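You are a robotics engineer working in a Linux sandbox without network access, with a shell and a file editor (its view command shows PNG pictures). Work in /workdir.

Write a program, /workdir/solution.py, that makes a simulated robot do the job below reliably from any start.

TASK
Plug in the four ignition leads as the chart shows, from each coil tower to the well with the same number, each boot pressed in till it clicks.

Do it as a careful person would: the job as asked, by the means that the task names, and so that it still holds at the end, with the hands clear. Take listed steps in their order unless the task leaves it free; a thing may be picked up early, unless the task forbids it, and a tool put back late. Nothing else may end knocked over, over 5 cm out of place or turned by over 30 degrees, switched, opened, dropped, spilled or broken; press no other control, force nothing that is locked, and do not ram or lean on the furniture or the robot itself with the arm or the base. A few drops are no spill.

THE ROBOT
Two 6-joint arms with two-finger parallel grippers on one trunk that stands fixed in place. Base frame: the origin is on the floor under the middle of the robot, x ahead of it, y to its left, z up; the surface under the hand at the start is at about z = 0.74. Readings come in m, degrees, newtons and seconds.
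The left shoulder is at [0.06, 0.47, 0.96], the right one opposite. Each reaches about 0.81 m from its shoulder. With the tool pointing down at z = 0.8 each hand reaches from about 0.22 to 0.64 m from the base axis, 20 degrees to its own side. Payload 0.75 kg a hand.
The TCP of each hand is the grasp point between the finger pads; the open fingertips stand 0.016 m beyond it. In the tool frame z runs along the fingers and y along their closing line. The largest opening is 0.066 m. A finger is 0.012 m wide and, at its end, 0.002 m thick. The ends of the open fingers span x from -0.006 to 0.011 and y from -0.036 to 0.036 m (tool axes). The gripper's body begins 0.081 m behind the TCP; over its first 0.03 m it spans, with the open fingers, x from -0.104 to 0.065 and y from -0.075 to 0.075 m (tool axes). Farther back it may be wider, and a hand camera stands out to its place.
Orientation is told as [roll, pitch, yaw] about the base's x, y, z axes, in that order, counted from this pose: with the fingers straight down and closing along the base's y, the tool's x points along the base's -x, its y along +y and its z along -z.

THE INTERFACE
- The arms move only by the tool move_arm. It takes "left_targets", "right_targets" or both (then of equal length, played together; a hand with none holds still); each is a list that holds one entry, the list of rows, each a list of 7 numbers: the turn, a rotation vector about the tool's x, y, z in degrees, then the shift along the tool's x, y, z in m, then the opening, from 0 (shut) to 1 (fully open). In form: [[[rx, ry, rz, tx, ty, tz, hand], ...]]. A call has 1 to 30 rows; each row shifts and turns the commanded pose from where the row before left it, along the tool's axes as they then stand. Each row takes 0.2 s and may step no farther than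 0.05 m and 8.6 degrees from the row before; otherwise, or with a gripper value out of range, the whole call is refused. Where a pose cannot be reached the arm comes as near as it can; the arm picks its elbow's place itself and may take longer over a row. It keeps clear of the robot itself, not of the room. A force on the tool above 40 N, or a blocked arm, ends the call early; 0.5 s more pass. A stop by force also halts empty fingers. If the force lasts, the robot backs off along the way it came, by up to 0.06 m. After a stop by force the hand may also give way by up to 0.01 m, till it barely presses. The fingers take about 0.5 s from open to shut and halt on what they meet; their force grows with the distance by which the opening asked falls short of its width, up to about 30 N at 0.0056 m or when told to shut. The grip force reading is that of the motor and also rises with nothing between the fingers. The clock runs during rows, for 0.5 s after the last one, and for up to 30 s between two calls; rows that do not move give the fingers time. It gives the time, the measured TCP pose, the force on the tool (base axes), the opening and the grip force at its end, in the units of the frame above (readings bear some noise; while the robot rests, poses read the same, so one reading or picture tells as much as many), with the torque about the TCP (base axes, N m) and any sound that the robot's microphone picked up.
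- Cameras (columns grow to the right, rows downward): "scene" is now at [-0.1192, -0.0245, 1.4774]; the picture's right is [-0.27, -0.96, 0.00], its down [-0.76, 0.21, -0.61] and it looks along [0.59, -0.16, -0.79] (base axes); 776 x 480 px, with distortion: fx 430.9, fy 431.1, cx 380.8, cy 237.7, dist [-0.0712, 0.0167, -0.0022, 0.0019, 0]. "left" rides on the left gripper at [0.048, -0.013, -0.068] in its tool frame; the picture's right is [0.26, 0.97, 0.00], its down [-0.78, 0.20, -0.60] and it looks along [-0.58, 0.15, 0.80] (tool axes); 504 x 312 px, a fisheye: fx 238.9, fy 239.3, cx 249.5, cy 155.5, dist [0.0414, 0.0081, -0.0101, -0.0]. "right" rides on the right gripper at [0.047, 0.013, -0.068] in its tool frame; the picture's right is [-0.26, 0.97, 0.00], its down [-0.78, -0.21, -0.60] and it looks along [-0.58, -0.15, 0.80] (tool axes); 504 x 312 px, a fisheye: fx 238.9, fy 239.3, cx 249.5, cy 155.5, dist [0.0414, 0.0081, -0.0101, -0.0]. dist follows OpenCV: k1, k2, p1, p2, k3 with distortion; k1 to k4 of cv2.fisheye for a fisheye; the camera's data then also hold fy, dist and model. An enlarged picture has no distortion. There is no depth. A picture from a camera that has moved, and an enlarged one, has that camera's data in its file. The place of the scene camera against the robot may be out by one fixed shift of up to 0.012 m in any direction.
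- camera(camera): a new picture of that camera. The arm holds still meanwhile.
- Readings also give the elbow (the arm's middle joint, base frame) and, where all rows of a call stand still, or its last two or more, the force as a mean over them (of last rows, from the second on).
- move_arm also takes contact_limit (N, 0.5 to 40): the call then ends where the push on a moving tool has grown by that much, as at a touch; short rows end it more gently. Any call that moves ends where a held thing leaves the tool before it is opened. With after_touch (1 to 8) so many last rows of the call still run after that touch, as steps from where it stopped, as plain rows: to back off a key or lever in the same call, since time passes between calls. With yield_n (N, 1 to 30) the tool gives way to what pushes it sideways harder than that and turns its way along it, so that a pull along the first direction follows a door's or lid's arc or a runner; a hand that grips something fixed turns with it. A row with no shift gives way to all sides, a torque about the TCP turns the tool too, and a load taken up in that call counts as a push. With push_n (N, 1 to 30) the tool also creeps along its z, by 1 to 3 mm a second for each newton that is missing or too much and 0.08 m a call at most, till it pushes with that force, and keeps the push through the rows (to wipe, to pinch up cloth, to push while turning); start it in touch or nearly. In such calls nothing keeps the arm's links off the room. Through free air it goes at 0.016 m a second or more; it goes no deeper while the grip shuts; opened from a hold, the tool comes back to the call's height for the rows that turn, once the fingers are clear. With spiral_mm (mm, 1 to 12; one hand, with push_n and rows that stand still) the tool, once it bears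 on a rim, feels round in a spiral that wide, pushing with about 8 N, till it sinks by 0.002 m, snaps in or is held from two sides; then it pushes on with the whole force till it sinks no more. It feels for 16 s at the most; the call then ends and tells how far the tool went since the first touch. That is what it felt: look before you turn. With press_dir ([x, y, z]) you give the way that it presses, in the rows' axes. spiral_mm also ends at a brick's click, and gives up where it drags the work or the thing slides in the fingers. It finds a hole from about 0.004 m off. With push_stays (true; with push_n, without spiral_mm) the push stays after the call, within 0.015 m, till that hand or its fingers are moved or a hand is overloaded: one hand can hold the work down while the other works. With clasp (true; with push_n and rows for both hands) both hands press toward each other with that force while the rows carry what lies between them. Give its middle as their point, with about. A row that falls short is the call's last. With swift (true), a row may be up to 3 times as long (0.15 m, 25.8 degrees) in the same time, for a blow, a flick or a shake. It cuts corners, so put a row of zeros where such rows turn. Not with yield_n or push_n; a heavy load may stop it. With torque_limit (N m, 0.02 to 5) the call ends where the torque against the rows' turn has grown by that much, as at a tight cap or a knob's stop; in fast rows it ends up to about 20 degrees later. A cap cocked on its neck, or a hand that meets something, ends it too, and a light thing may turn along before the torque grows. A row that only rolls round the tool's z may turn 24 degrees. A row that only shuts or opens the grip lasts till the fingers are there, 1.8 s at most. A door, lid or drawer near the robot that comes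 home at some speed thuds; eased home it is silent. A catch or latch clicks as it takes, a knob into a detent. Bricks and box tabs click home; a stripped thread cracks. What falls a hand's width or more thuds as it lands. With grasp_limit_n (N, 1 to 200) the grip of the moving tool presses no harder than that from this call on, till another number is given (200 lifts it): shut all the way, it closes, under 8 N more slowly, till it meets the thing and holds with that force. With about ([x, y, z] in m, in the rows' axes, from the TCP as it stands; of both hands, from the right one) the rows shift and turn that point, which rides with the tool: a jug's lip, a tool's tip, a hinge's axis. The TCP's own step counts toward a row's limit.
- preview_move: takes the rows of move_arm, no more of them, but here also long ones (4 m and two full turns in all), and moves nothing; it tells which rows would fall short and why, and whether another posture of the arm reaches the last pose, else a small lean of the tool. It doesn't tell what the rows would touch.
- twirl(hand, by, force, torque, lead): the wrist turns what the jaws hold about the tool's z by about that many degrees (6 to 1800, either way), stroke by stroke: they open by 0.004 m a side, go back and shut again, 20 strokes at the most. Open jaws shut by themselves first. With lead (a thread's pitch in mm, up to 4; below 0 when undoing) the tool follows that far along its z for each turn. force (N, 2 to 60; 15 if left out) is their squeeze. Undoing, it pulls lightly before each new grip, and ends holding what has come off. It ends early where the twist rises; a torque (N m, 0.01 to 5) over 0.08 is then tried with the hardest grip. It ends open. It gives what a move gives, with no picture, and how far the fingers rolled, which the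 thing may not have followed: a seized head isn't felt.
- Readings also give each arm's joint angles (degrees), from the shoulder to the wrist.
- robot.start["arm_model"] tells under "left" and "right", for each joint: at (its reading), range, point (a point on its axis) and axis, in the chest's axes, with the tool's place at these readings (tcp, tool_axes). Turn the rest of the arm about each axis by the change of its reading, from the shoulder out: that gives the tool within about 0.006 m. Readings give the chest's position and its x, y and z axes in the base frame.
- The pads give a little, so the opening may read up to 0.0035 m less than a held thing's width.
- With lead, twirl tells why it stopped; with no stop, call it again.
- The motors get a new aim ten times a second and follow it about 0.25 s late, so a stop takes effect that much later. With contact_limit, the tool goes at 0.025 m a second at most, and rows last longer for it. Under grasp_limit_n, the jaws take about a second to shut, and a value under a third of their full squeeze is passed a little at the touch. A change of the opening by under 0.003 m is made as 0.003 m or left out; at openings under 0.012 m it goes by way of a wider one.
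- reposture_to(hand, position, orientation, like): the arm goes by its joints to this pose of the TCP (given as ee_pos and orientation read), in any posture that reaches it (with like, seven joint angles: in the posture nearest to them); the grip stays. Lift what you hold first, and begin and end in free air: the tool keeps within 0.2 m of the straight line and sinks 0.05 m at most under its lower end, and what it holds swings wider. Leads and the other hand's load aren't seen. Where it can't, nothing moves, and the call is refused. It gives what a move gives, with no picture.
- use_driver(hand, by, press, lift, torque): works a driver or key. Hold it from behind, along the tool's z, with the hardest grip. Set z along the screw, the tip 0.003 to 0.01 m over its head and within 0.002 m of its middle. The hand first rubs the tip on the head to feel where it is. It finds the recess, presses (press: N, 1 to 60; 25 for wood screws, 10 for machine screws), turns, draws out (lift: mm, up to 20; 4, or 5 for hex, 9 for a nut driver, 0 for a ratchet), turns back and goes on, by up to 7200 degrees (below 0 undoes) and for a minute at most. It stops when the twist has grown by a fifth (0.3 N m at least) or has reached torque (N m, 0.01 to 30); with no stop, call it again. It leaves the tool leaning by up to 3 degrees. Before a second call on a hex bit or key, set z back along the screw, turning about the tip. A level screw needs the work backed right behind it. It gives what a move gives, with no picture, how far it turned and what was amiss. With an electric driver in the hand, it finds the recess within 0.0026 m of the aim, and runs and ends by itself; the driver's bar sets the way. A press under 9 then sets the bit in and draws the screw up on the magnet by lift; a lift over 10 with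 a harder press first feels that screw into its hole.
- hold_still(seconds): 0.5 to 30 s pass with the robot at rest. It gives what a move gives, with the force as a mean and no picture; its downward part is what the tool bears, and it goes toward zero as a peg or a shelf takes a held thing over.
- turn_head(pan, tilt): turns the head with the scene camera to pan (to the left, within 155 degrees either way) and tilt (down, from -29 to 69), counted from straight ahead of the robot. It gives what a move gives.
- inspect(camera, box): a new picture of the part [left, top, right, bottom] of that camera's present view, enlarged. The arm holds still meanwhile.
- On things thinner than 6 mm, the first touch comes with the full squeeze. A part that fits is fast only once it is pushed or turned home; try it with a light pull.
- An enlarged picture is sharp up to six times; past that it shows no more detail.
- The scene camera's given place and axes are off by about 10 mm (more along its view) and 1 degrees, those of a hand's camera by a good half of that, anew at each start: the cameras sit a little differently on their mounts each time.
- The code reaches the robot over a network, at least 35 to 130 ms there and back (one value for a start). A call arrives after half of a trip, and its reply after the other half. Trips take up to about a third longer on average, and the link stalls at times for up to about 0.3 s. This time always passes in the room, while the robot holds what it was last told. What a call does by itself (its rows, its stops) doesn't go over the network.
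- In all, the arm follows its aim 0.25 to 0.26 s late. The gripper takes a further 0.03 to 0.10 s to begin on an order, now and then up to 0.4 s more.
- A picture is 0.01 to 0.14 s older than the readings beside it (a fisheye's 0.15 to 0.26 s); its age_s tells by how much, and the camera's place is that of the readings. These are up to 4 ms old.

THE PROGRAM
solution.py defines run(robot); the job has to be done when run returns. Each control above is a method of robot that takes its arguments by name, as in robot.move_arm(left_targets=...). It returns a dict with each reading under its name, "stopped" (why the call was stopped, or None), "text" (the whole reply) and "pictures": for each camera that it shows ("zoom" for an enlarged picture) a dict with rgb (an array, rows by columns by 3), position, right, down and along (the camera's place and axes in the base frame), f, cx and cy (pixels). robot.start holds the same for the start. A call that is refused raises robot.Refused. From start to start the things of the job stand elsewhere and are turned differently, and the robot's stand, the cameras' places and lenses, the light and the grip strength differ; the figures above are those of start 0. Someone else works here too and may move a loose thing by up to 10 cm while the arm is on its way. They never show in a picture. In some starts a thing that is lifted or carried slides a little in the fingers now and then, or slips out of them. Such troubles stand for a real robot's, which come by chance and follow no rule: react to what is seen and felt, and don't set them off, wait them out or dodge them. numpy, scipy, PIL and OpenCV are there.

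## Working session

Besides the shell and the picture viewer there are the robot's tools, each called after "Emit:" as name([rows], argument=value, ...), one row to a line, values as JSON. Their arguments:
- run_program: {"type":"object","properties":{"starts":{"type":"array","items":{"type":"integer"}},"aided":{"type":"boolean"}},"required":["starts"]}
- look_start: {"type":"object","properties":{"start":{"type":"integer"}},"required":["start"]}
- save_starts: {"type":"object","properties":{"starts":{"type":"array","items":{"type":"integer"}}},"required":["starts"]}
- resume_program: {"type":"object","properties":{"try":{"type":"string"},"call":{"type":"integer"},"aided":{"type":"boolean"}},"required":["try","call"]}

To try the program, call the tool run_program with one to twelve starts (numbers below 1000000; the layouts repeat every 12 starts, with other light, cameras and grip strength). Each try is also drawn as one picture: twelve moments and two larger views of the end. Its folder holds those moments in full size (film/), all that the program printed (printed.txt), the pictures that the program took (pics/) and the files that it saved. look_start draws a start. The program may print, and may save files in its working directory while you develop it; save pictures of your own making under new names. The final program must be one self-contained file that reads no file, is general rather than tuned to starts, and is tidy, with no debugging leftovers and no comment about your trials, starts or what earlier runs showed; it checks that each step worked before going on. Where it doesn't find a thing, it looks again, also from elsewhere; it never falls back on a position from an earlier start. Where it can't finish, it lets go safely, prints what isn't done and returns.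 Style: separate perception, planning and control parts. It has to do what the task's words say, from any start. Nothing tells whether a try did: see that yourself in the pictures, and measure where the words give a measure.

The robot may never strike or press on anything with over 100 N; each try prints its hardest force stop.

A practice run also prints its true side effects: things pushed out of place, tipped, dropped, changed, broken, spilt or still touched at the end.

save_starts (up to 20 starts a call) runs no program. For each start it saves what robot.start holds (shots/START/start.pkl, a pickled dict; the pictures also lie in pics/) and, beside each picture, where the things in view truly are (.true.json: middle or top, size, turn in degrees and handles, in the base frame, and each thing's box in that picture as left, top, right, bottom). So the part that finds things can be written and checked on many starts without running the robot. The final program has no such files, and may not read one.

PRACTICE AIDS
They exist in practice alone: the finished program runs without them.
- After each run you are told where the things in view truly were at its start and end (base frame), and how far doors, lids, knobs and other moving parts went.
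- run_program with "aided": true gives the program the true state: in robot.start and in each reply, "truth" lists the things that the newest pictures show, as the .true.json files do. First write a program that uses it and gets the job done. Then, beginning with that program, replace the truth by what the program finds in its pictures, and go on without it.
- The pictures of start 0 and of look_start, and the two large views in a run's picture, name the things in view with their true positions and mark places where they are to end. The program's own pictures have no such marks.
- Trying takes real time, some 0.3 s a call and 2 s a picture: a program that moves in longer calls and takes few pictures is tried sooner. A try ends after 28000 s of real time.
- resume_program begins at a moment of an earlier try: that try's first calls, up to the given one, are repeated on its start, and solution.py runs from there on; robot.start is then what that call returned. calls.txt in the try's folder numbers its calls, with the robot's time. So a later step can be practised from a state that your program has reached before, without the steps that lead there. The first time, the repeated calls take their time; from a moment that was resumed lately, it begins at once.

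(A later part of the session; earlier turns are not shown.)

```bash
cd /workdir; cat src/p3_find.py
```

```text
# ======================================================================================
# Perception: finding things in pictures
# ======================================================================================

def ramp(value, zero, one):
    return np.clip((value - zero) / (one - zero), 0, 1)


def colour_maps(view):
    """How red, black, grey and golden each pixel is, with the pale table taken as white."""
    pixels = view.smooth[::4, ::4].reshape(-1, 3)
    white = np.median(pixels[pixels.min(1) > np.percentile(pixels.min(1), 70)], 0)
    r, g, b = np.moveaxis((view.smooth + 6) / (white + 6), -1, 0)
    red = ramp(r / np.maximum(g, b), 1.6, 2.4) * ramp(r, 0.12, 0.25)
    black = ramp(np.maximum(r, g), 0.45, 0.28) * (1 - red)
    grey = ramp(b / r, 0.8, 1.0) * ramp(g, 0.15, 0.3) * ramp(g, 1.0, 0.85)
    gold = ramp(b / g, 0.75, 0.55) * ramp(g / r, 0.5, 0.65) * ramp(r, 0.2, 0.35)
    maps = dict(red=red, black=black, grey=grey, gold=gold, no_black=1 - black)
    return {name: m.astype(np.float32) for name, m in maps.items()}


# Patches of a boot and its surroundings: a colour, the distances from the tip and from the axis in mm.
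PATCHES = {
    BLACK: [("red", (73, 77, 81), (0,)), ("black", (36, 44, 52), (-7, 0, 7)), ("black", (4, 12, 20, 28), (-3, 3)),
            ("black", (58, 62, 66), (0,)), ("no_black", (6, 14, 22), (-13, 13))],
    GREY: [("red", (56, 60, 64), (0,)), ("grey", (19, 27, 35), (-5, 0, 5)), ("gold", (3, 7, 11), (-2, 0, 2)),
           ("grey", (41, 45, 49), (0,))],
}


def spot_boots(view, kind, locate, axes, count):
    """Rough poses of boots that continue a red cable.

    locate(pixels) gives the points in space at which cable seen at these pixels may lie, and
    axes are the directions from the tip to the cable that are tried.
    """
    maps = colour_maps(view)
    ends = locate(np.argwhere(maps["red"] > 0.7)[:, ::-1].astype(float))
    ends = ends[np.unique(np.round(ends / 0.003), axis=0, return_index=True)[1]][:20000]
    if not len(ends):
        return []
    tips, scores = [], []
    for axis in axes:
        tip = ends - axis * (kind.length + 0.002)
        side = unit(np.cross(axis, tip - view.pose[:3, 3]))
        score = 1
        for colour, along, across in PATCHES[kind]:
            s, d = np.array(list(itertools.product(along, across))).T[..., None] / 1000
            score = score * view.sample(maps[colour], view.project(tip[:, None] + s * axis + d * side[:, None])).mean(1)
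        tips.append(tip)
        scores.append(score)
    tips, scores, found = np.array(tips), np.array(scores), []
    middles = view.project(tips + np.asarray(axes)[:, None] * kind.length / 2)
    while len(found) < count and scores.max() > 0.05:
        i, j = np.unravel_index(scores.argmax(), scores.shape)
        found.append(pose(frame(axes[i], view.pose[:3, 2]), tips[i, j]))
        scores[norm(middles - middles[i, j]) < 0.015 * view.focal[0] / norm(tips[i, j] - view.pose[:3, 3])] = 0
    return found


def fit_boot(view, kind, guess, spread, hidden=None, reach=6):
    """Refines a boot's pose; spread is that of its turns about x and y and of its shifts."""
    middle = UP * kind.length / 2
    fitter = Fitter(view, kind.outline, lambda x: guess @ nudge(np.insert(x, 2, 0), middle), spread, hidden)
    return fitter.search([np.zeros(5)], reach)


def lying_boots(view, kind, table, within, hidden=None, spread=0.002):
    """Poses of the boots of a kind that lie on a table of that height, where within(points) holds."""
    def locate(pixels):
        points = view.at_height(pixels, table + kind.radius)
        return points[within(points)]

    boots = []
    for guess in spot_boots(view, kind, locate, [turn(UP * a) @ EX for a in np.arange(0, 360, 7.5)], 8):
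        guess = pose(frame(guess[:3, 2], UP), guess[:3, 3])
        fit = fit_boot(view, kind, guess, [8, 3, spread, 0.006, 0.006], hidden)
        if fit.support > kind.support and all(norm(fit.pose[:3, 3] - b[:3, 3]) > 0.012 for b in boots):
            boots.append(fit.pose)
    return boots


def hanging_boot(view, kind, expected, within, hidden):
    """The pose of a boot that hangs on its cable within so far of where it is expected; or None."""
    eye, near = view.pose[:3, 3], kind.middle(expected)

    def locate(pixels):
        ranges = norm(near - eye) + np.arange(-within, within + 0.001, 0.012)
        points = (eye + view.rays(pixels) * ranges[ranges > 0.05, None, None]).reshape(-1, 3)
        return points[norm(points - near) < within + kind.length / 2]

    ahead, side = unit(flat(near - eye)), unit(np.cross(UP, near - eye))
    axes = [turn(ahead * a) @ turn(side * b) @ UP for a in range(-48, 49, 6) for b in (-15, 15)]
    spread = [15, 15, 0.02, 0.02, 0.02]
    fits = [fit_boot(view, kind, guess, spread, hidden) for guess in spot_boots(view, kind, locate, axes, 4)]
    if within < 0.04:
        fits.append(fit_boot(view, kind, facing(expected, view), spread, hidden, 30))
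    best = min(fits, key=lambda fit: fit.cost, default=None)
    return best.pose if best and best.support > kind.support * 0.85 else None


def facing(boot, view):
    """The same boot with its x axis along the view."""
    return pose(frame(boot[:3, 2], view.pose[:3, 2]), boot[:3, 3])


def triangulate(kind, sightings):
    """A boot's pose from (eye, pose) pairs, each of which is least sure along its line of sight."""
    ends = []
    for along in (0, kind.length):
        points = [apply(boot, UP * along) for _, boot in sightings]
        rays = [unit(point - eye) for point, (eye, _) in zip(points, sightings)]
        weights = [np.eye(3) - 0.997 * np.outer(ray, ray) for ray in rays]
        ends.append(np.linalg.solve(sum(weights), sum(w @ point for w, point in zip(weights, points))))
    axis = unit(ends[1] - ends[0])
    return pose(frame(axis, EX), (ends[0] + ends[1] - axis * kind.length) / 2)


def held_boot(view, kind, tool, width, expected, sure=False):
    """The fit of a boot between the fingers, which squash it; expected is its pose in the tool."""
    pinch = UP * kind.grip
    eye = apply(inverse(tool), view.pose[:3, 3])
    squash = min((width + 0.0012) / (2 * kind.radius), 1)

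    def rigid(x):
        return expected @ nudge(np.insert(x[:5], 2, 0), pinch)

    def hidden(points):
        local = apply(inverse(tool), points)
        return behind_fingers(eye, local, width) & (local[:, 2] > -0.012) & (np.abs(local[:, 1]) > width / 2 - 0.001)

    fitter = Fitter(view, kind.outline, lambda x: tool @ rigid(x) @ np.diag([1, squash + x[5], 1, 1]),
                    [3, 10, 0.004, 0.0015, 0.008, 0.08], hidden)
    guesses = [np.zeros(6)] if sure else [(0, a, d, 0, s, 0) for a in (-14, 0, 14) for d in (-0.004, 0.004)
                                           for s in (-0.008, 0, 0.008)]
    fit = fitter.search(guesses, int(view.focal[0] / 16))
    return fit._replace(pose=rigid(fit.x))


def find_engine(view):
    """The engine's pose in a picture of the whole table."""
    fitter = Fitter(view, engine_outline, lambda x: pose(turn(UP * x[2]), [0.54 + x[0], x[1], TABLE]), [0.1, 0.1, 15])
    return fitter.search([(0, y, a) for y in (-0.12, 0, 0.12) for a in np.arange(-18, 19, 6)], 36)


def fit_engine(view, guess, degrees, metres, hidden=None):
    """Refines the engine's pose where the camera may be off by about so much."""
    eye, along = apply(inverse(guess), view.pose[:3, 3]), guess[:3, :3].T @ view.pose[:3, 2]
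    fitter = Fitter(view, engine_outline, lambda x: guess @ nudge(x, eye), [degrees] * 3 + [metres] * 3, hidden)
    steps = (-1.3, 0, 1.3) if metres > 0.005 else (0,)
    reach = 2 * view.focal[0] * np.hypot(np.radians(degrees), metres / norm(eye))
    return fitter.search([np.r_[along * a * degrees, along * d * metres] for a in steps for d in steps],
                         int(np.clip(reach, 10, 56)))


def fit_fingers(view, tool, width):
    """The pose of the tool that agrees with where its open fingers are seen."""
    outline, eye = finger_outline(width), apply(inverse(tool), view.pose[:3, 3])
    fitter = Fitter(view, lambda _: outline, lambda x: tool @ nudge(x, eye), [0.3, 0.3, 0.6, 0.007, 0.005, 0.008])
    return fitter.search([np.r_[0, 0, 0, unit(eye) * d] for d in np.arange(-0.021, 0.022, 0.003)], 50, 12)


def scene_correction(view, engine):
    """The turn about the scene camera, and the shift, that stand the seen engine on the table."""
    level = turn(UP * turn_of(engine[:3, :3])[2]) @ engine[:3, :3].T
    turned = nudge(np.r_[turn_of(level), 0, 0, 0], view.pose[:3, 3])
    way = unit(view.pose[:3, 2] - UP)
    return shifted(turned, way * (TABLE - (turned @ engine)[2, 3]) / way[2])
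```

```bash
cd /workdir; cat src/p4_plan.py src/p6_control.py
```

```text
# ======================================================================================
# Planning
# ======================================================================================

SLANT = {GREY: 35, BLACK: 34}               # degrees by which the fingers lean toward a held boot's tip
PINCH = np.array([0.004, 0, 0.007])         # where a boot's axis crosses the pads, in the tool's frame
TOOL_DOWN = np.diag([-1.0, 1, -1])
HAND_POINTS = np.array([(x, s * y, z) for s in (1, 0, -1) for x, y, z in (
    (0, 0.022, 0.016), (0, 0.04, -0.03), (0, 0.075, -0.081), (0.065, 0.03, -0.07), (-0.104, 0.03, -0.081))])


class Kinematics:
    """One arm's chain: base yaw, shoulder, elbow and a three-joint wrist. side is 1 left, -1 right."""

    UPPER, FORE, HAND, CRANK = 0.3059, 0.30, 0.1997, 11.31
    LIMITS = np.array([(-175, 175), (-104, 70), (2, 178), (-175, 175), (-105, 126), (-175, 175)])
    TO_TOOL = np.array([[0, 0, 1], [0, 1, 0], [-1, 0, 0]])

    def __init__(self, side):
        self.side, self.shoulder = side, np.array([0.06, 0.47 * side, 0.96])

    def forward(self, q):
        base = turn(UP * -self.side * q[0])
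        fore = base @ turn(EY * (q[1] + q[2] - 90))
        wrist = self.shoulder + base @ turn(EY * (q[1] + self.CRANK)) @ UP * self.UPPER + fore[:, 0] * self.FORE
        R = fore @ turn(EX * -self.side * q[3]) @ turn(EY * q[4]) @ turn(EX * -self.side * q[5]) @ self.TO_TOOL
        return pose(R, wrist + R[:, 2] * self.HAND)

    def jacobian(self, q, point=(0, 0, 0)):
        """Shift of a point of the tool and the tool's turn in radians, per degree of each joint."""
        T = self.forward(q)
        moved = [self.forward(q + 0.01 * e) for e in np.eye(6)]
        return np.array([np.r_[apply(M, point) - apply(T, point), np.radians(turn_of(M[:3, :3] @ T[:3, :3].T))]
                         for M in moved]).T / 0.01

    def solutions(self, T):
        wrist = T[:3, 3] - self.HAND * T[:3, 2] - self.shoulder
        span = norm(wrist)
        if span >= self.UPPER + self.FORE:
            return []
        heading, rise = np.degrees([np.arctan2(wrist[1], wrist[0]), np.arcsin(wrist[2] / span)])
        upper, fore = (np.degrees(np.arccos(np.clip((a * a + span * span - b * b) / (2 * a * span), -1, 1)))
                       for a, b in ((self.UPPER, self.FORE), (self.FORE, self.UPPER)))
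        lift, pitch = 90 - rise - upper - self.CRANK, fore - rise
        M = (turn(UP * heading) @ turn(EY * pitch)).T @ T[:3, :3] @ self.TO_TOOL.T
        roll, bend, twist = np.degrees([np.arctan2(M[1, 0], -M[2, 0]), np.arccos(np.clip(M[0, 0], -1, 1)),
                                        np.arctan2(M[0, 1], M[0, 2])])
        return [np.array([-self.side * heading, lift, pitch + 90 - lift, wrap(flip - self.side * roll),
                          -bend if flip else bend, wrap(flip - self.side * twist)]) for flip in (0, 180)]

    def margin(self, q):
        """Degrees to the nearest joint limit; the wrist's rolls need more room than the rest."""
        return (np.minimum(q - self.LIMITS[:, 0], self.LIMITS[:, 1] - q) * [1, 1, 1, 0.3, 1, 0.3]).min()

    def posture(self, T, near):
        """The joint angles for a pose, preferring those near others and away from the limits."""
        fitting = [q for q in self.solutions(T) if self.margin(q) > 0]
        return min(fitting, default=None,
                   key=lambda q: np.abs(q - near).sum() + 8 * np.maximum(np.abs(q[[3, 5]]) - 130, 0).sum())

    def route(self, start, goal, share):
        """A pose between two postures: the tool goes straight while the wrist's joints turn evenly."""
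        q = start + (goal - start) * share
        bend = (start[4] + goal[4]) / 2
        least = max(abs(bend) * np.cos(np.radians(goal[3] - start[3]) / 2), min(abs(bend), 22))
        q[4] -= (bend - np.sign(bend) * least) * np.sin(np.pi * share)
        place = between(self.forward(start), self.forward(goal), share)[:3, 3]
        for _ in range(4):
            J = self.jacobian(q)[:3, :3]
            q[:3] += np.linalg.solve(J.T @ J + 1e-7 * np.eye(3), J.T @ (place - self.forward(q)[:3, 3]))
        return self.forward(q)

    def room(self, T):
        """Degrees of room that the joints have at a pose; below 0 if it is out of reach."""
        return max((self.margin(q) for q in self.solutions(T)), default=-30)

    def bend(self, T):
        """How far the wrist is from stretched, where it moves badly."""
        return max((q[4] for q in self.solutions(T)), default=0)


def nominal_hold(kind, slant=None):
    """A boot's pose in the tool's frame when it is held as intended."""
    axis = -turn(EY * -(SLANT[kind] if slant is None else slant)) @ EX
    return pose(frame(axis, np.cross(EY, axis)), PINCH - axis * kind.grip)


def hold_errors(kind, hold):
    """How a hold differs from the intended one: in slant, along the boot and along the fingers."""
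    axis, offset = hold[:3, 2], PINCH - hold[:3, 3]
    return (np.degrees(np.arcsin(-axis[2])) - SLANT[kind], offset @ axis - kind.grip,
            offset @ unit(np.cross(axis, EY)))


def tool_pose(hold, tip, axis, heading):
    """The tool's pose that puts a held boot's tip and axis there, the fingers pointing along heading."""
    R = frame(axis, heading) @ frame(hold[:3, 2], UP).T
    return pose(R, tip - R @ hold[:3, 3])


def compass(degrees):
    return turn(UP * degrees) @ EX


def hand_clearance(points, at, heading):
    """Room, seen from above, between upright boots at these points and a hand that holds one."""
    offsets = flat(np.reshape(points, (-1, 3)) - at)
    back, aside = -offsets @ heading, np.abs(offsets @ np.cross(UP, heading))
    stations = np.arange(-0.01, 0.14, 0.005)
    half_width = np.interp(stations, [-0.01, 0.01, 0.035, 0.07], [0.014, 0.022, 0.042, 0.08])
    return np.hypot(back[:, None] - stations, np.maximum(aside[:, None] - half_width, 0)).min(initial=1)


def plan_heading(kinematics, kind, socket, occupied):
    """The way the fingers should point to plug a boot in, with the cost of that choice."""
    options = []
    for degrees in range(10, 95, 5):
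        heading = compass(-kinematics.side * degrees)
        seated = tool_pose(nominal_hold(kind), socket - UP * kind.seat, UP, heading)
        cost = (abs(degrees - 68) / 40 + max(9 - kinematics.room(seated), 0) ** 2 / 8
                + max(28 - kinematics.bend(seated), 0) ** 2 / 60
                + max(0.025 - hand_clearance(occupied, socket, heading), 0) ** 2 * 2e4)
        options.append((cost, degrees))
    cost, degrees = min(options)
    return compass(-kinematics.side * degrees), cost


def engine_clearance(engine, points):
    local = apply(inverse(engine), points)
    return min(norm(np.maximum(np.maximum(low - local, local - high), 0)).min() for low, high in ENGINE_BOXES)


def plan_pick(kinematics, kind, boot, engine):
    """The slant, as near to the intended one as can be, and the tool's pose to take a lying boot."""
    for slant in range(SLANT[kind], -15, -5):
        grasp = tool_pose(nominal_hold(kind, slant), boot[:3, 3], boot[:3, 2], -UP)
        if (min(kinematics.room(grasp), kinematics.room(shifted(grasp, UP * 0.08))) > 4
                and engine_clearance(engine, apply(grasp, HAND_POINTS)) > 0.012):
            return slant, grasp
    return None, None


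def plan_offer(side, hold, engine):
    """The tool's pose that lets a lead's free boot hang before the engine, and where it should hang."""
    heading = compass(-side * 72)
    lean = turn(np.cross(UP, heading) * 30)
    at = np.array([engine[0, 3] - 0.16, 0.11 * side, 1.06])
    hanging = pose(frame(UP + 0.2 * heading, EX), at + heading * 0.09 - EX * 0.02 - UP * 0.185)
    offer = tool_pose(hold, at, lean @ UP, lean @ heading)
    return pose(offer[:3, :3], at), hanging


def plan_stand(kind, boot, heading, back, steeper=0):
    """The tool's pose so far back from taking an upright boot, looking down on it more steeply."""
    grasp = tool_pose(nominal_hold(kind), boot[:3, 3], boot[:3, 2], heading)
    stand = shifted(grasp, -unit(grasp[:3, 2] + heading) * back)
    return nudge(np.r_[np.cross(UP, heading) * steeper, 0, 0, 0], grasp[:3, 3]) @ stand


def between(A, B, share):
    """The pose that far along the straight way from A to B."""
    return pose(A[:3, :3] @ turn(turn_of(A[:3, :3].T @ B[:3, :3]) * share), A[:3, 3] + (B[:3, 3] - A[:3, 3]) * share)


def within_reach(kinematics, T, room=8):
    """The pose, drawn toward the shoulder as far as the joints need."""
    for _ in range(20):
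        if kinematics.room(T) > room or norm(T[:3, 3] - kinematics.HAND * T[:3, 2] - kinematics.shoulder) < 0.5:
            break
        T = shifted(T, unit(flat(kinematics.shoulder - T[:3, 3])) * 0.01)
    return T


# ======================================================================================
# Control: the robot and its arms
# ======================================================================================

class Setback(Exception):
    """A step did not work out."""


class Link:
    """Passes calls to the robot; keeps its latest readings and counts the clicks that it hears."""

    def __init__(self, robot):
        self.robot, self.readings, self.clicks = robot, dict(robot.start), 0
        self.arms = {side: Arm(self, side) for side in (1, -1)}

    def call(self, name, **arguments):
        try:
            reply = getattr(self.robot, name)(**arguments)
        except self.robot.Refused as refusal:
            raise Setback(f"{name} was refused: {refusal}") from None
        self.readings.update(reply)
        self.clicks += any(sound in str(reply.get("heard")) for sound in ("snap", "click"))
        return reply

    def wait(self, seconds):
        self.call("hold_still", seconds=seconds)

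    def picture(self, camera, box=None):
        if box is None:
            return View(self.call("camera", camera=camera)["pictures"][camera])
        return View(self.call("inspect", camera=camera, box=[int(b) for b in box])["pictures"]["zoom"])

    def play(self, rows, **limits):
        """Plays each arm's rows together; tells whether they ran to their end."""
        for first in range(0, len(next(iter(rows.values()))), 30):
            targets = {arm.name + "_targets": [part[first:first + 30]] for arm, part in rows.items()}
            if self.call("move_arm", **targets, **limits)["stopped"]:
                return False
        return True

    def follow(self, paths, step, **limits):
        """Moves arms together along paths, functions from 0..1 to poses, starting and ending gently."""
        length = 0
        for path in paths.values():
            poses = [path(s) for s in np.linspace(0, 1, 13)]
            steps = [inverse(A) @ B for A, B in zip(poses, poses[1:])]
            length = max(length, *(12 * max(norm(S[:3, 3]) / step, norm(turn_of(S[:3, :3])) / 7) for S in steps))
        speeds = np.ones(int(length) + 1)
        speeds = np.r_[0.25, 0.5, 0.75, speeds[1:], 0.75, 0.5, 0.25] if length > 2 else speeds
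        shares = np.cumsum(speeds) / speeds.sum()
        return self.play({arm: arm.rows([path(s) for s in shares], path(0)) for arm, path in paths.items()}, **limits)

    def travel(self, goals, step=0.035):
        """Takes arms through free air to their goals."""
        done = self.follow({arm: arm.route(T) for arm, T in goals.items()}, step)
        self.check_grips()
        for arm, T in goals.items():
            if not done or norm(arm.tool[:3, 3] - T[:3, 3]) > 0.04:
                raise Setback(f"the {arm.name} arm was held up on its way")

    def check_grips(self):
        for arm in self.arms.values():
            if arm.kind and arm.width < 0.0025:
                kind, arm.kind = arm.kind, None
                raise Setback(f"the {kind.name} boot slipped out of the {arm.name} hand")


class Arm:
    """One arm. Its poses are in the frame of its own readings, which is a little off the true one."""

    FULL_OPENING = 0.066
    STIFFNESS = np.array([4.4, 4.4, 4.6, 0.9, 1.4, 0.6])      # N m per degree of each joint

    def __init__(self, link, side):
        self.link, self.side, self.name = link, side, "left" if side > 0 else "right"
        self.kinematics = Kinematics(side)
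        self.opening = self.FULL_OPENING
        self.mount = np.eye(4)          # moves the camera from its given to its measured place
        self.kind = self.hold = None    # the held boot and its pose in the tool's frame
        self.holds_well = False

    def reading(self, name):
        return self.link.readings[f"{self.name}_{name}"]

    @property
    def tool(self):
        R = Rotation.from_euler("xyz", self.reading("orientation"), degrees=True).as_matrix()
        return pose(R @ TOOL_DOWN, self.reading("ee_pos"))

    @property
    def joints(self):
        return np.delete(self.reading("joint angles"), 2)

    @property
    def wrench(self):
        return np.r_[self.reading("contact_force"), self.reading("ft_torque")]

    @property
    def push(self):
        """The force with which the hand presses down."""
        return self.wrench[2]

    @property
    def width(self):
        return self.reading("gripper_width")

    @property
    def boot(self):
        return self.tool @ self.hold

    def picture(self):
        view = self.link.picture(self.name)
        view.pose = self.tool @ self.mount @ inverse(self.tool) @ view.pose
        return view

    def cover(self, view):
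        """A test of which points the fingers and a held boot hide from the camera."""
        to_tool, width, kind, hold = inverse(self.tool), self.width, self.kind, self.hold
        eye = apply(to_tool, view.pose[:3, 3])

        def hidden(points):
            local = apply(to_tool, points)
            covered = behind_fingers(eye, local, width)
            if kind:
                r, thin = kind.radius, kind.radii[2] + 0.001
                covered |= behind_boxes(apply(inverse(hold), eye), apply(inverse(hold), local), [
                    (np.array([-r, -r, kind.seat]), np.array([r, r, 0.2])),
                    (np.array([-thin, -thin, -0.001]), np.array([thin, thin, kind.seat]))])
            return covered
        return hidden

    def rows(self, poses, start):
        rows, last = [], start
        for T in poses:
            step, last = inverse(last) @ T, T
            rows.append([*map(float, np.r_[turn_of(step[:3, :3]), step[:3, 3]]), self.opening / self.FULL_OPENING])
        return rows

    def route(self, T):
        start, goal = self.joints, self.kinematics.posture(T, self.joints)
        if goal is None:
            raise Setback(f"a pose is out of the {self.name} arm's reach")
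        return lambda share: self.kinematics.route(start, goal, share)

    def travel(self, T, step=0.035):
        self.link.travel({self: T}, step)

    def glide(self, T, step=0.03, **limits):
        """Goes along a straight line; tells whether nothing stopped it."""
        start = self.tool
        return self.link.follow({self: lambda share: between(start, T, share)}, step, **limits)

    def move_by(self, shift, step=0.03, **limits):
        return self.glide(shifted(self.tool, shift), step, **limits)

    def reach(self, T, step=0.02, tolerance=0.003):
        """Goes straight to a pose and makes up for what the soft joints fall short."""
        for _ in range(3):
            done = self.glide(T, step)
            self.link.check_grips()
            if not done:
                raise Setback(f"the {self.name} arm met something")
            if norm(self.tool[:3, 3] - T[:3, 3]) < tolerance:
                break

    def set_opening(self, opening):
        self.opening = opening
        self.link.play({self: self.rows([self.tool] * 3, self.tool)})

    def release(self, opening):
        self.kind, self.holds_well = None, False
        self.set_opening(opening)

    def turn_joints(self, change):
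        start = self.joints
        self.link.follow({self: lambda share: self.kinematics.forward(start + change * share)}, 0.012)

    def trim(self, point, goal, tolerance=0.0005):
        """Brings a point of the tool over a goal by the wrist alone, whose joints stick the least."""
        for _ in range(5):
            error = (goal - apply(self.tool, point))[:2]
            if norm(error) < tolerance:
                break
            J = self.kinematics.jacobian(self.joints, point)[:, 3:]
            change = np.linalg.lstsq(np.vstack([J[:2], 0.02 * J[3:]]), np.r_[error, 0, 0, 0], rcond=None)[0]
            self.turn_joints(np.r_[0, 0, 0, change * min(1, 3 / norm(change))])

    def bear_down(self, force):
        """Changes the push to about this force straight down and lets side loads go."""
        wrench = self.wrench
        surplus = np.r_[0.6 * wrench[:2], wrench[2] - force, 0.3 * wrench[3:]]
        self.turn_joints(np.degrees(self.kinematics.jacobian(self.joints).T @ surplus) / self.STIFFNESS)

    def ease_off(self):
        for share in (0.4, 0.3, 0):
            self.bear_down(self.push * share)
```

```bash
cd /workdir; cat src/p7_job.py; cat dev/build.sh dev/shim.py dev/extra.py dev/show.py dev/vis.py
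```

```text
# ======================================================================================
# Control: looking
# ======================================================================================

def park(link, *arms):
    link.travel({arm: pose(TOOL_DOWN, [0.28, 0.38 * arm.side, 1.10]) for arm in arms}, 0.045)


def calibrate_camera(arm):
    """Measures where the hand's camera sits, from its view of the fingers against the table."""
    best = None
    for x, y in ((0.32, 0.30), (0.36, 0.38), (0.30, 0.24)):
        arm.travel(pose(TOOL_DOWN, [x, y * arm.side, 0.95]), 0.045)
        view = arm.link.picture(arm.name)
        fit = fit_fingers(view, arm.tool, arm.width)
        if best is None or fit.support > best:
            best, arm.mount = fit.support, inverse(fit.pose) @ arm.tool
        if best > 0.66:
            return
    if best < 0.45:
        raise Setback(f"the {arm.name} camera does not show the fingers")


def measure_hold(arm, sure=False):
    """Measures how the boot sits in the fingers; gives the picture."""
    view = arm.picture()
    fit = held_boot(view, arm.kind, arm.tool, arm.width, arm.hold, sure)
    if sure and fit.support < arm.kind.support:
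        fit = min(fit, held_boot(view, arm.kind, arm.tool, arm.width, arm.hold), key=lambda f: f.cost)
    arm.holds_well = fit.support > 0.3
    if arm.holds_well:
        arm.hold = fit.pose
        slant, along, across = hold_errors(arm.kind, arm.hold)
        arm.holds_well = -14 < slant < 20 and -0.009 < along < 0.011 and abs(across) < 0.008
    return view


def sight_engine(arm, view, guess, degrees, metres):
    """The engine's pose in the frame of an arm's readings."""
    fit = fit_engine(view, guess, degrees, metres, arm.cover(view))
    if fit.support < 0.35:
        raise Setback(f"the {arm.name} camera does not make out the engine")
    return fit.pose


class Workplace:
    """The table and the engine as the scene camera shows them."""

    def __init__(self, link):
        self.link, self.correction = link, np.eye(4)
        for pan, tilt in ((0, 50), (-10, 55), (10, 46)):
            self.look(pan, tilt)
            rough = find_engine(self.overview).pose
            view = self.close_up(apply(rough, PLATE), 25)
            fit = fit_engine(view, rough, 1, 0.01)
            if fit.support > 0.45:
                break
        else:
            raise Setback("the engine is not seen")
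        fix = scene_correction(view, fit.pose)
        self.engine = fix @ fit.pose
        self.correction = fix
        self.overview.pose = fix @ self.overview.pose

    def look(self, pan, tilt):
        self.link.call("turn_head", pan=pan, tilt=tilt)
        self.overview = self.link.picture("scene")
        self.overview.pose = self.correction @ self.overview.pose

    def close_up(self, points, margin=0):
        pixels = self.overview.project(points)
        view = self.link.picture("scene", np.r_[np.maximum(pixels.min(0) - margin, 0),
                                                np.minimum(pixels.max(0) + margin, self.overview.size - 1)])
        view.pose = self.correction @ view.pose
        return view

    def views_of_table(self, side):
        """Yields pictures of the table: of that side first, then of the rest, then from the hands."""
        for s, near, far in ((side, 0.02, 0.56), (-side, 0.02, 0.56), (side, -0.25, 0.25)):
            yield self.close_up([(x, self.engine[1, 3] + s * y, TABLE) for x in (0.24, 0.72) for y in (near, far)]), None
        for arm in (self.link.arms[side], self.link.arms[-side]):
            for x, y in ((0.28, 0.42), (0.45, 0.42), (0.45, 0.25), (0.26, 0.15)):
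                arm.travel(pose(TOOL_DOWN, [x, y * arm.side, 1.0]))
                view = arm.picture()
                yield view, arm.cover(view)
            park(self.link, arm)


# ======================================================================================
# Control: taking a lead in both hands
# ======================================================================================

def grip(arm, kind, hold):
    arm.set_opening(0)
    if not 0.45 < arm.width / (2 * kind.radius) < 1.05:
        arm.set_opening(0.04)
        raise Setback(f"the fingers did not close on the {kind.name} boot")
    arm.kind, arm.hold = kind, hold


def pick(arm, kind, boot, engine):
    """Takes a boot off the table, following it with the hand's camera, and lifts the lead."""
    def plan():
        slant, grasp = plan_pick(arm.kinematics, kind, boot, engine)
        if grasp is None:
            raise Setback(f"the {kind.name} boot lies out of reach")
        return slant, grasp

    arm.opening, height = 0.04, 0.08
    slant, grasp = plan()
    arm.travel(within_reach(arm.kinematics, shifted(grasp, UP * 0.22)), 0.045)
    for _ in range(6):
        arm.reach(shifted(grasp, UP * height), tolerance=0.004)
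        view, before = arm.picture(), boot
        seen = lying_boots(view, kind, before[2, 3] - kind.radius, lambda p: norm(p - before[:3, 3]) < 0.2,
                           arm.cover(view), 0.01)
        if not seen:
            raise Setback(f"the {kind.name} boot is not where it was")
        boot = min(seen, key=lambda b: norm(b[:3, 3] - before[:3, 3]))
        slant, grasp = plan()
        off = norm(flat(boot[:3, 3] - before[:3, 3]))
        if height < 0.05 and off < 0.012:
            break
        height = 0.025 if off < 0.04 else 0.08
    else:
        raise Setback(f"the {kind.name} boot is not made out clearly")
    arm.opening = 2 * kind.radius + 0.012
    arm.reach(shifted(grasp, UP * 0.016), 0.01, 0.002)
    arm.glide(shifted(grasp, UP * -0.004), 0.002, contact_limit=8)
    arm.bear_down(3)
    grip(arm, kind, nominal_hold(kind, slant))
    measure_hold(arm)
    arm.move_by(UP * 0.08)
    arm.travel(within_reach(arm.kinematics, shifted(arm.tool, UP * 0.2)))


def offer(giver, taker, engine):
    """Holds the lead up so that its other boot hangs free; gives where that boot should hang."""
    tool, hanging = plan_offer(giver.side, giver.hold, engine)
    if taker.kind:
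        stand = plan_stand(taker.kind, hanging, compass(-taker.side * 72), 0)
        giver.link.travel({giver: tool, taker: stand})
        taker.release(0.06)
        taker.move_by(-stand[:3, 2] * 0.06)
    else:
        giver.travel(shifted(tool, EY * giver.side * 0.2 + UP * 0.02))
        giver.travel(tool)
    return hanging


def take_hanging(arm, kind, boot):
    """Finds a hanging boot from two sides and takes it."""
    arm.opening = arm.FULL_OPENING
    heading, sightings = compass(-arm.side * 72), []
    arm.travel(shifted(plan_stand(kind, boot, heading, 0.2), UP * 0.06), 0.045)
    for degrees, back, steeper in ((88, 0.13, 15), (62, 0.08, 5), (75, 0.16, 30), (100, 0.1, 5), (50, 0.12, 20)):
        back = back if sightings else max(back, 0.13)
        arm.travel(plan_stand(kind, boot, compass(-arm.side * degrees), back, steeper))
        arm.link.wait(0.5)
        view = arm.picture()
        seen = hanging_boot(view, kind, boot, 0.03 if sightings else 0.09, arm.cover(view))
        if seen is not None:
            sightings.append((view.pose[:3, 3], seen))
            boot = pose(boot[:3, :3], kind.middle(seen) - boot[:3, 2] * kind.length / 2)
        if len(sightings) == 2:
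            break
    else:
        raise Setback(f"the hanging {kind.name} boot is not seen")
    boot = triangulate(kind, sightings)
    arm.opening = 0.055
    arm.reach(plan_stand(kind, boot, heading, 0.025), 0.015)
    view = arm.picture()
    fit = fit_boot(view, kind, facing(boot, view), [4, 1.5, 0.005, 0.006, 0.005], arm.cover(view), 30)
    if fit.support < 0.3:
        raise Setback(f"the hanging {kind.name} boot is lost from view")
    arm.reach(plan_stand(kind, fit.pose, heading, 0), 0.008, 0.002)
    grip(arm, kind, nominal_hold(kind))
    measure_hold(arm)


# ======================================================================================
# Control: plugging
# ======================================================================================

class Socket:
    """A well or a tower, with the boot that goes into it and the arm that serves it."""

    def __init__(self, name, place, kind, arm):
        self.name, self.place, self.kind, self.arm = name, place, kind, arm
        self.heading, self.plugged = None, False

    def over(self, engine, back, up):
        """The tool's pose that has the boot's tip so far before and above the opening."""
        hold = self.arm.hold if self.arm.kind else nominal_hold(self.kind)
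        return tool_pose(hold, apply(engine, self.place) + UP * up - self.heading * back, engine[:3, 2], self.heading)

    def sight(self, engine, degrees, metres):
        view = measure_hold(self.arm, sure=metres < 0.005)
        if not self.arm.holds_well:
            raise Setback(f"the {self.kind.name} boot has slid in the fingers")
        return sight_engine(self.arm, view, engine, degrees, metres)

    def line_up(self, engine):
        """Sets the boot upright just over the opening; gives the engine's pose as seen from there."""
        arm = self.arm
        for _ in range(4):
            arm.reach(self.over(engine, 0, 0.012))
            arm.move_by(UP * (apply(engine, self.place)[2] + 0.005 - arm.boot[2, 3]), 0.003)
            arm.trim(arm.hold[:3, 3], apply(engine, self.place))
            engine = self.sight(engine, 0.5, 0.002)
            off = arm.boot[:3, 3] - apply(engine, self.place)
            if angle(arm.boot[:3, 2], engine[:3, 2]) < 3 and norm(flat(off)) < 0.004:
                break
        return engine

    def enter(self, aim):
        """Lowers the tip, keeping it over the aim, till it is in the opening or meets something."""
        arm = self.arm
        for _ in range(14):
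            if arm.boot[2, 3] > aim[2] - 0.001:
                arm.trim(arm.hold[:3, 3], aim)
            arm.move_by(UP * -0.002, 0.001)
            if arm.boot[2, 3] < aim[2] - 0.003 or arm.push > 7:
                return

    def press(self, rim, clicks):
        """Pushes harder and harder till a click is heard; gives how deep the tip got."""
        arm = self.arm
        for _ in range(30):
            limit = 32 if arm.boot[2, 3] < rim - 0.005 else 16
            if arm.link.clicks > clicks or arm.push > limit:
                break
            arm.bear_down(min(arm.push + 5, limit + 3))
        depth = rim - arm.boot[2, 3]
        arm.ease_off()
        return depth

    def grip_higher(self):
        """Takes a boot that stands in its socket anew, so that the fingers stay clear of the rim."""
        arm, boot = self.arm, self.arm.boot
        higher = max(hold_errors(self.kind, arm.hold)[1] + 0.004, 0.002)
        arm.set_opening(2 * self.kind.radius + 0.006)
        arm.reach(shifted(tool_pose(nominal_hold(self.kind), boot[:3, 3], boot[:3, 2], self.heading), UP * higher),
                  0.003, 0.002)
        arm.set_opening(0)
        arm.hold = inverse(arm.tool) @ boot

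    def plug(self, engine):
        arm, clicks = self.arm, self.arm.link.clicks
        for back, up, degrees, metres in ((0.06, 0.05, 3, 0.014), (0.03, 0.018, 0.7, 0.003)):
            arm.reach(self.over(engine, back, up))
            engine = self.sight(engine, degrees, metres)
        for offset in (0, 0.002, -0.002, 0.004, -0.004):
            engine = self.line_up(engine)
            opening = apply(engine, self.place)
            self.enter(opening + self.heading * offset)
            for _ in range(3):
                depth = self.press(opening[2], clicks)
                if arm.link.clicks > clicks:
                    self.plugged = True
                    return self.leave()
                if depth < self.kind.seat * 0.6:
                    break
                self.grip_higher()
            self.draw_out(opening[2])
        raise Setback(f"the {self.kind.name} boot did not click into {self.name}")

    def draw_out(self, rim):
        arm = self.arm
        for _ in range(20):
            if arm.boot[2, 3] > rim + 0.006 and arm.push > -5:
                return
            arm.bear_down(max(arm.push - 4, -34))
        arm.ease_off()
        raise Setback(f"the {self.kind.name} boot does not come out of {self.name}")

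    def leave(self):
        arm = self.arm
        arm.release(2 * self.kind.radius + 0.012)
        arm.move_by(-self.heading * 0.04 + UP * 0.02, 0.015)
        arm.move_by(-self.heading * 0.06 + UP * 0.06)
        arm.travel(shifted(arm.tool, UP * 0.1 + EY * arm.side * 0.1))
        park(arm.link, arm)

    def unplug(self, engine):
        """Takes the boot out again, to get hold of its lead."""
        arm = self.arm
        arm.opening = 0.045
        arm.travel(within_reach(arm.kinematics, self.over(engine, 0.14, 0.16)))
        for back, up, degrees, metres in ((0.09, 0.04, 3, 0.014), (0.04, 0.02 - self.kind.seat, 0.7, 0.003)):
            arm.reach(self.over(engine, back, up))
            engine = sight_engine(arm, arm.picture(), engine, degrees, metres)
        arm.reach(self.over(engine, 0, -self.kind.seat), 0.008, 0.002)
        grip(arm, self.kind, inverse(arm.tool) @ engine @ pose(p=self.place - UP * self.kind.seat))
        self.draw_out(apply(engine, self.place)[2])
        self.plugged = False
        arm.move_by(UP * 0.03)
        arm.hold = nominal_hold(self.kind)
        measure_hold(arm)


# ======================================================================================
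# Control: the job
# ======================================================================================

class Job:
    ATTEMPTS = 8

    def __init__(self, robot):
        self.link = Link(robot)
        self.workplace = self.engine = None
        self.cylinders = []             # (well, tower) in the order of work
        self.missed = []                # where picks have failed

    def prepare(self):
        arms = self.link.arms
        park(self.link, *arms.values())
        self.workplace = Workplace(self.link)
        self.engine = self.workplace.engine
        for arm in arms.values():
            calibrate_camera(arm)
            park(self.link, arm)
        occupied = []
        for number, w, t in ((2, 1, 1), (3, 2, 3), (4, 3, 0), (1, 0, 2)):
            side = 1 if WELLS[w][1] > 0 else -1
            sockets = Socket(f"well {number}", WELLS[w], BLACK, arms[side]), Socket(f"tower {number}", TOWERS[t], GREY, arms[-side])
            for socket in sockets:
                at = apply(self.engine, socket.place)
                socket.heading = plan_heading(socket.arm.kinematics, socket.kind, at, occupied)[0]
                occupied.append(at)
            self.cylinders.append(sockets)

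    def pick_lead(self, well, tower):
        """Picks up a loose lead by whichever of its boots the hand that will plug it takes best."""
        options = []
        for count, (view, hidden) in enumerate(self.workplace.views_of_table(tower.arm.side)):
            for socket in (tower, well):
                arm, kind = socket.arm, socket.kind
                for boot in lying_boots(view, kind, TABLE, on_table, hidden, 0.002 if hidden is None else 0.01):
                    slant = plan_pick(arm.kinematics, kind, boot, self.engine)[0]
                    if slant is not None:
                        misses = sum(norm(at - boot[:3, 3]) < 0.02 for at in self.missed)
                        cost = boot[0, 3] + (SLANT[kind] - slant) / 50 + 0.4 * (kind is BLACK) + 0.4 * misses
                        options.append((cost, len(options), arm, kind, boot))
            if options and (count >= 2 or min(options)[0] < 0.8):
                break
        else:
            raise Setback("no loose lead is seen within reach")
        _, _, arm, kind, boot = min(options)
        park(self.link, *self.link.arms.values())
        self.missed.append(boot[:3, 3])
        pick(arm, kind, boot, self.engine)
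        self.missed.clear()

    def take_lead(self, well, tower):
        """Gets each boot of a lead well into the hand that will plug it."""
        if well.plugged:
            well.unplug(self.engine)
            self.lift_hands()
        if not (well.arm.kind or tower.arm.kind):
            self.pick_lead(well, tower)
        for _ in range(4):
            taker, giver = sorted((well, tower), key=lambda s: (s.arm.kind is not None, s.arm.holds_well))
            if taker.arm.kind and taker.arm.holds_well:
                return
            take_hanging(taker.arm, taker.kind, offer(giver.arm, taker.arm, self.engine))
        raise Setback("the boots do not sit well in the fingers")

    def carry(self, well, tower):
        """Brings the black boot before its well, with the grey one waiting above its tower."""
        black, grey = well.arm, tower.arm
        self.link.travel({arm: pose(arm.tool[:3, :3], flat(arm.tool[:3, 3]) + UP * 1.04 + EY * arm.side * 0.02)
                          for arm in (black, grey)})
        waiting = shifted(tower.over(self.engine, 0.04, 0.2), EY * grey.side * 0.02)
        self.link.travel({grey: within_reach(grey.kinematics, waiting),
                          black: within_reach(black.kinematics, well.over(self.engine, 0.06, 0.18))})
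        self.link.travel({black: well.over(self.engine, 0.06, 0.05), grey: shifted(waiting, UP * -0.09)})
        measure_hold(grey)
        if not grey.holds_well:
            raise Setback("the grey boot has slid in the fingers")

    def fit_lead(self, well, tower):
        if not (well.plugged and tower.arm.kind and tower.arm.holds_well):
            self.take_lead(well, tower)
            self.carry(well, tower)
            well.plug(self.engine)
        tower.plug(self.engine)

    def lift_hands(self, height=1.0):
        """Takes the hands that hold something up and clear of the engine, together."""
        goals = {arm: within_reach(arm.kinematics, shifted(arm.tool, UP * max(height - arm.tool[2, 3], 0)))
                 for arm in self.link.arms.values() if arm.kind}
        if goals:
            self.link.travel(goals, 0.02)

    def recover(self, well):
        """After a setback: parks empty hands and lifts the others clear."""
        self.link.wait(1.5)
        self.link.check_grips()
        for arm in self.link.arms.values():
            if not arm.kind:
                arm.release(max(arm.opening, 0.035))
                if arm.tool[2, 3] < 1.05:
                    arm.move_by(-arm.tool[:3, 2] * 0.08)
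                    arm.travel(within_reach(arm.kinematics, shifted(arm.tool, UP * 0.1 + EY * arm.side * 0.06)))
                park(self.link, arm)
        self.lift_hands(0.93 if well.plugged else 1.0)
        for arm in self.link.arms.values():
            if arm.kind:
                measure_hold(arm)

    def work_on(self, well, tower):
        shaken = False
        for _ in range(self.ATTEMPTS):
            try:
                if shaken:
                    self.recover(well)
                if not tower.plugged:
                    self.fit_lead(well, tower)
                return
            except Setback as setback:
                print(f"{well.name}: {setback}")
                shaken = True

    def run(self):
        self.prepare()
        for well, tower in self.cylinders:
            self.work_on(well, tower)
            if not tower.plugged:
                break


def on_table(points):
    return (points[:, 0] > 0.2) & (points[:, 0] < 0.75) & (np.abs(points[:, 1]) < 0.7)


def run(robot):
    Job(robot).run()
#!/bin/bash
cd /workdir; if [ "$1" = final ]; then cat src/p*.py > solution.py; else cat src/p*.py dev/extra.py dev/shim.py > solution.py; fi; python3 -m py_compile solution.py


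# ---- debug shim ----
import pickle,traceback,sys,builtins
np.set_printoptions(precision=1,suppress=True,linewidth=200)
LOG=[]; TXT=[]; N=[0]; LINK=[None]
def say(*a): TXT.append(f'[{N[0]}] '+' '.join(str(x) for x in a))
_call=Link.call
def call(self,name,**kw):
    LINK[0]=self
    try: r=_call(self,name,**kw)
    except Setback as e: raise
    N[0]+=1
    extra=[l[:200] for l in r['text'].split('\n') if not l.startswith(('t:','left_','right_','chest','head','taken','stops so far')) and 'times;' not in l and 'joints allow' not in l]
    extra=[l for l in extra if 'changed by as much as was asked' not in l and l!='heard: snap']
    if extra: say(name,extra)
    if name in('camera','inspect'):
        LOG.append(dict(n=N[0],cam=kw['camera'],tag=sys._getframe(3).f_code.co_name,pic=list(r['pictures'].values())[0],truth=r.get('truth'),last={k:v for k,v in self.readings.items() if k not in('pictures','text','truth')},fits=[],
                        mounts={a.name:a.mount for a in JOB[0].link.arms.values()},holds={a.name:(a.kind and a.kind.name,a.hold) for a in JOB[0].link.arms.values()}))
    return r
Link.call=call
_search=Fitter.search
def search(self,*a,**k):
    f=_search(self,*a,**k); m=self.matches(f.x,2) if np.isfinite(f.cost) else None; who=sys._getframe(1).f_code.co_name
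    if m is not None and LOG: LOG[-1]['fits'].append(dict(who=who,px=m[1],good=m[4]*np.exp(-(m[3]/1.5)**2),x=f.x,support=f.support,pose=f.pose,cam=self.view.pose))
    if who!='fit_boot': say(f'#{len(LOG)-1}',who,f'sup {f.support:.2f} cost {f.cost:.0f}',f.x*np.where(self.spread<.2,1000,1))
    return f
Fitter.search=search
def traced(name):
    cls,_,short=name.rpartition('.'); fn=getattr(globals()[cls],short) if cls else globals()[short]
    def w(*a,**k):
        say('>',short,*[x.name for x in a if isinstance(x,(Arm,Socket,BootKind))],'t',LINK[0] and LINK[0].readings['t'])
        return fn(*a,**k)
    if cls: setattr(globals()[cls],short,w)
    else: globals()[short]=w
for n_ in TRACE: traced(n_)
_sb=Setback.__init__
def sb(self,*a): _sb(self,*a); say('SETBACK',*a)
Setback.__init__=sb
JOB=[None]; _init=Job.__init__
def init(self,r): JOB[0]=self; _init(self,r)
Job.__init__=init
_run=run
def run(robot):
    try: _run(robot)
    except Exception as e:
        say(traceback.format_exc()[-900:]); print('EXC',repr(e)[:200])
    try:
        JOB[0].link.picture('scene',[170,70,610,345]); say('END t',JOB[0].link.readings['t']); print('plugged',sum(s.plugged for c in JOB[0].cylinders for s in c))
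    except Exception: pass
    open('trace.txt','w').write('\n'.join(TXT)+'\n'); pickle.dump(LOG,open('log.pkl','wb'))
TRACE=['Job.fit_lead','Job.recover','Job.carry','pick','offer','take_hanging','Socket.plug','Socket.unplug','Socket.grip_higher','Socket.draw_out','Socket.line_up']
Job.ATTEMPTS=4
_travel=Link.travel
def travel(self,goals,*a):
    t=self.readings['t']; ok=False
    try: _travel(self,goals,*a); ok=True
    finally:
        errs=[(norm(arm.tool[:3,3]-T[:3,3])*1000,norm(turn_of(arm.tool[:3,:3].T@T[:3,:3]))) for arm,T in goals.items()]
        if not ok or max(e[0] for e in errs)>16: say('  travel',*[f"{arm.name} {arm.joints.round()} err {e[0]:.0f}/{e[1]:.0f}" for arm,e in zip(goals,errs)],f"{self.readings['t']-t:.1f}s")
Link.travel=travel
def snap_scene(link): link.picture('scene',[170,70,610,345])
_mh=measure_hold
def measure_hold(arm,*a,**k):
    v=_mh(arm,*a,**k); say('   hold',np.array(hold_errors(arm.kind,arm.hold))*[1,1000,1000],'w',arm.width,'' if arm.holds_well else 'POOR'); return v
_tri=triangulate
def triangulate(kind,s):
    T=_tri(kind,s); say('   tri',*[f"{kind.middle(b)*1000} {b[:2,2]*57}" for b in [s[0][1],s[1][1],T]]); return T
_press=Socket.press
def press(self,rim,clicks):
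    a=self.arm; rec=[]; bd=a.bear_down; p0=a.boot[:3,3].copy()
    def b(f): bd(f); rec.append(f"{(rim-a.boot[2,3])*1000:.0f}:{a.push:.0f}/{norm(a.wrench[:2]):.0f}"+('*' if a.link.clicks>clicks else ''))
    a.bear_down=b; rec.append(f"{(rim-a.boot[2,3])*1000:.0f}:{a.push:.0f}")
    try: d=_press(self,rim,clicks)
    finally: del a.bear_down
    say('   press',self.name,' '.join(rec),'drift',(a.boot[:2,3]-p0[:2])*1000); a.picture()
    if self.kind is GREY or a.link.clicks==clicks: snap_scene(a.link)
    return d
Socket.press=press
_rec=Job.recover
def recover(self,*a): snap_scene(self.link); return _rec(self,*a)
Job.recover=recover
# usage: show.py run cols width [idx|a:b|tag|cam]
import sys,glob,pickle,cv2,numpy as np
from PIL import Image,ImageDraw
run=sorted(glob.glob(f'/workdir/runs/{sys.argv[1]}*'))[0]; cols=int(sys.argv[2]); W=int(sys.argv[3]); H=int(W*0.62)
log=pickle.load(open(run+'/log.pkl','rb')); ix=[]
for a in sys.argv[4:]:
    if a.lstrip('-').isdigit(): ix.append(int(a)%len(log))
    elif ':' in a: ix+=list(range(len(log)))[slice(*[int(x) if x else None for x in a.split(':')])]
    else: ix+=[i for i,e in enumerate(log) if e['tag'].startswith(a) or e['cam']==a]
ix=ix or range(len(log)); M=Image.new('RGB',(W*cols,H*((len(ix)+cols-1)//cols)))
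for i,j in enumerate(ix):
    e=log[j]; a=e['pic']['rgb']; k=min(W/a.shape[1],H/a.shape[0]); a=cv2.resize(a,None,fx=k,fy=k,interpolation=cv2.INTER_CUBIC if k>1 else cv2.INTER_AREA)
    for f in e['fits']:
        if f['who']=='fit_boot' and f['support']<.3: continue
        for p,g in zip(f['px'],f['good']): cv2.circle(a,tuple(int(c) for c in np.round(((p+.5)*k-.5)*16)),11,(0,255,0) if g>.25 else (255,0,255),-1,cv2.LINE_AA,4)
    im=Image.fromarray(a); ImageDraw.Draw(im).text((3,3),f"{j} n{e['n']} {e['cam']} {e['tag']}",fill=(0,255,255)); M.paste(im,((i%cols)*W,(i//cols)*H))
M.save('/workdir/tmp/a.png')
import pickle,time,sys,glob
for f in sorted(glob.glob('/workdir/src/p[0-5]*.py')): exec(open(f).read())
np.set_printoptions(precision=1,suppress=True,linewidth=220)
R0=np.diag([-1.,1,-1])
def rot_of(o): return Rotation.from_euler('xyz',o,degrees=True).as_matrix()@R0
def load(run): return pickle.load(open(sorted(glob.glob(f'/workdir/runs/{run}*'))[0]+'/log.pkl','rb'))
def draw(im,v,shape,T,k=1,hidden=None):
    F=Fitter(v,shape,lambda x:T,[1],hidden); m=F.matches(np.zeros(1),2)
    if m is None: return im
    for p,d,s in zip(m[1],m[3],m[4]):
        cv2.circle(im,tuple(int(c) for c in np.round(((p+.5)*k-.5)*16)),14,(0,255,0) if s*np.exp(-(d/1.5)**2)>0.25 else (255,0,255),-1,cv2.LINE_AA,4)
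    return im
def big(v,k): return cv2.resize(v.rgb,None,fx=k,fy=k,interpolation=cv2.INTER_CUBIC).copy()
def sheet(ims,cols,W,path='/workdir/tmp/a.png',asp=.62):
    from PIL import Image
    H=int(W*asp); M=Image.new('RGB',(W*cols,H*((len(ims)+cols-1)//cols)))
    for i,a in enumerate(ims):
        im=Image.fromarray(a); k=min(W/im.width,H/im.height); M.paste(im.resize((int(im.width*k),int(im.height*k)),Image.LANCZOS),((i%cols)*W,(i//cols)*H))
    M.save(path)
```

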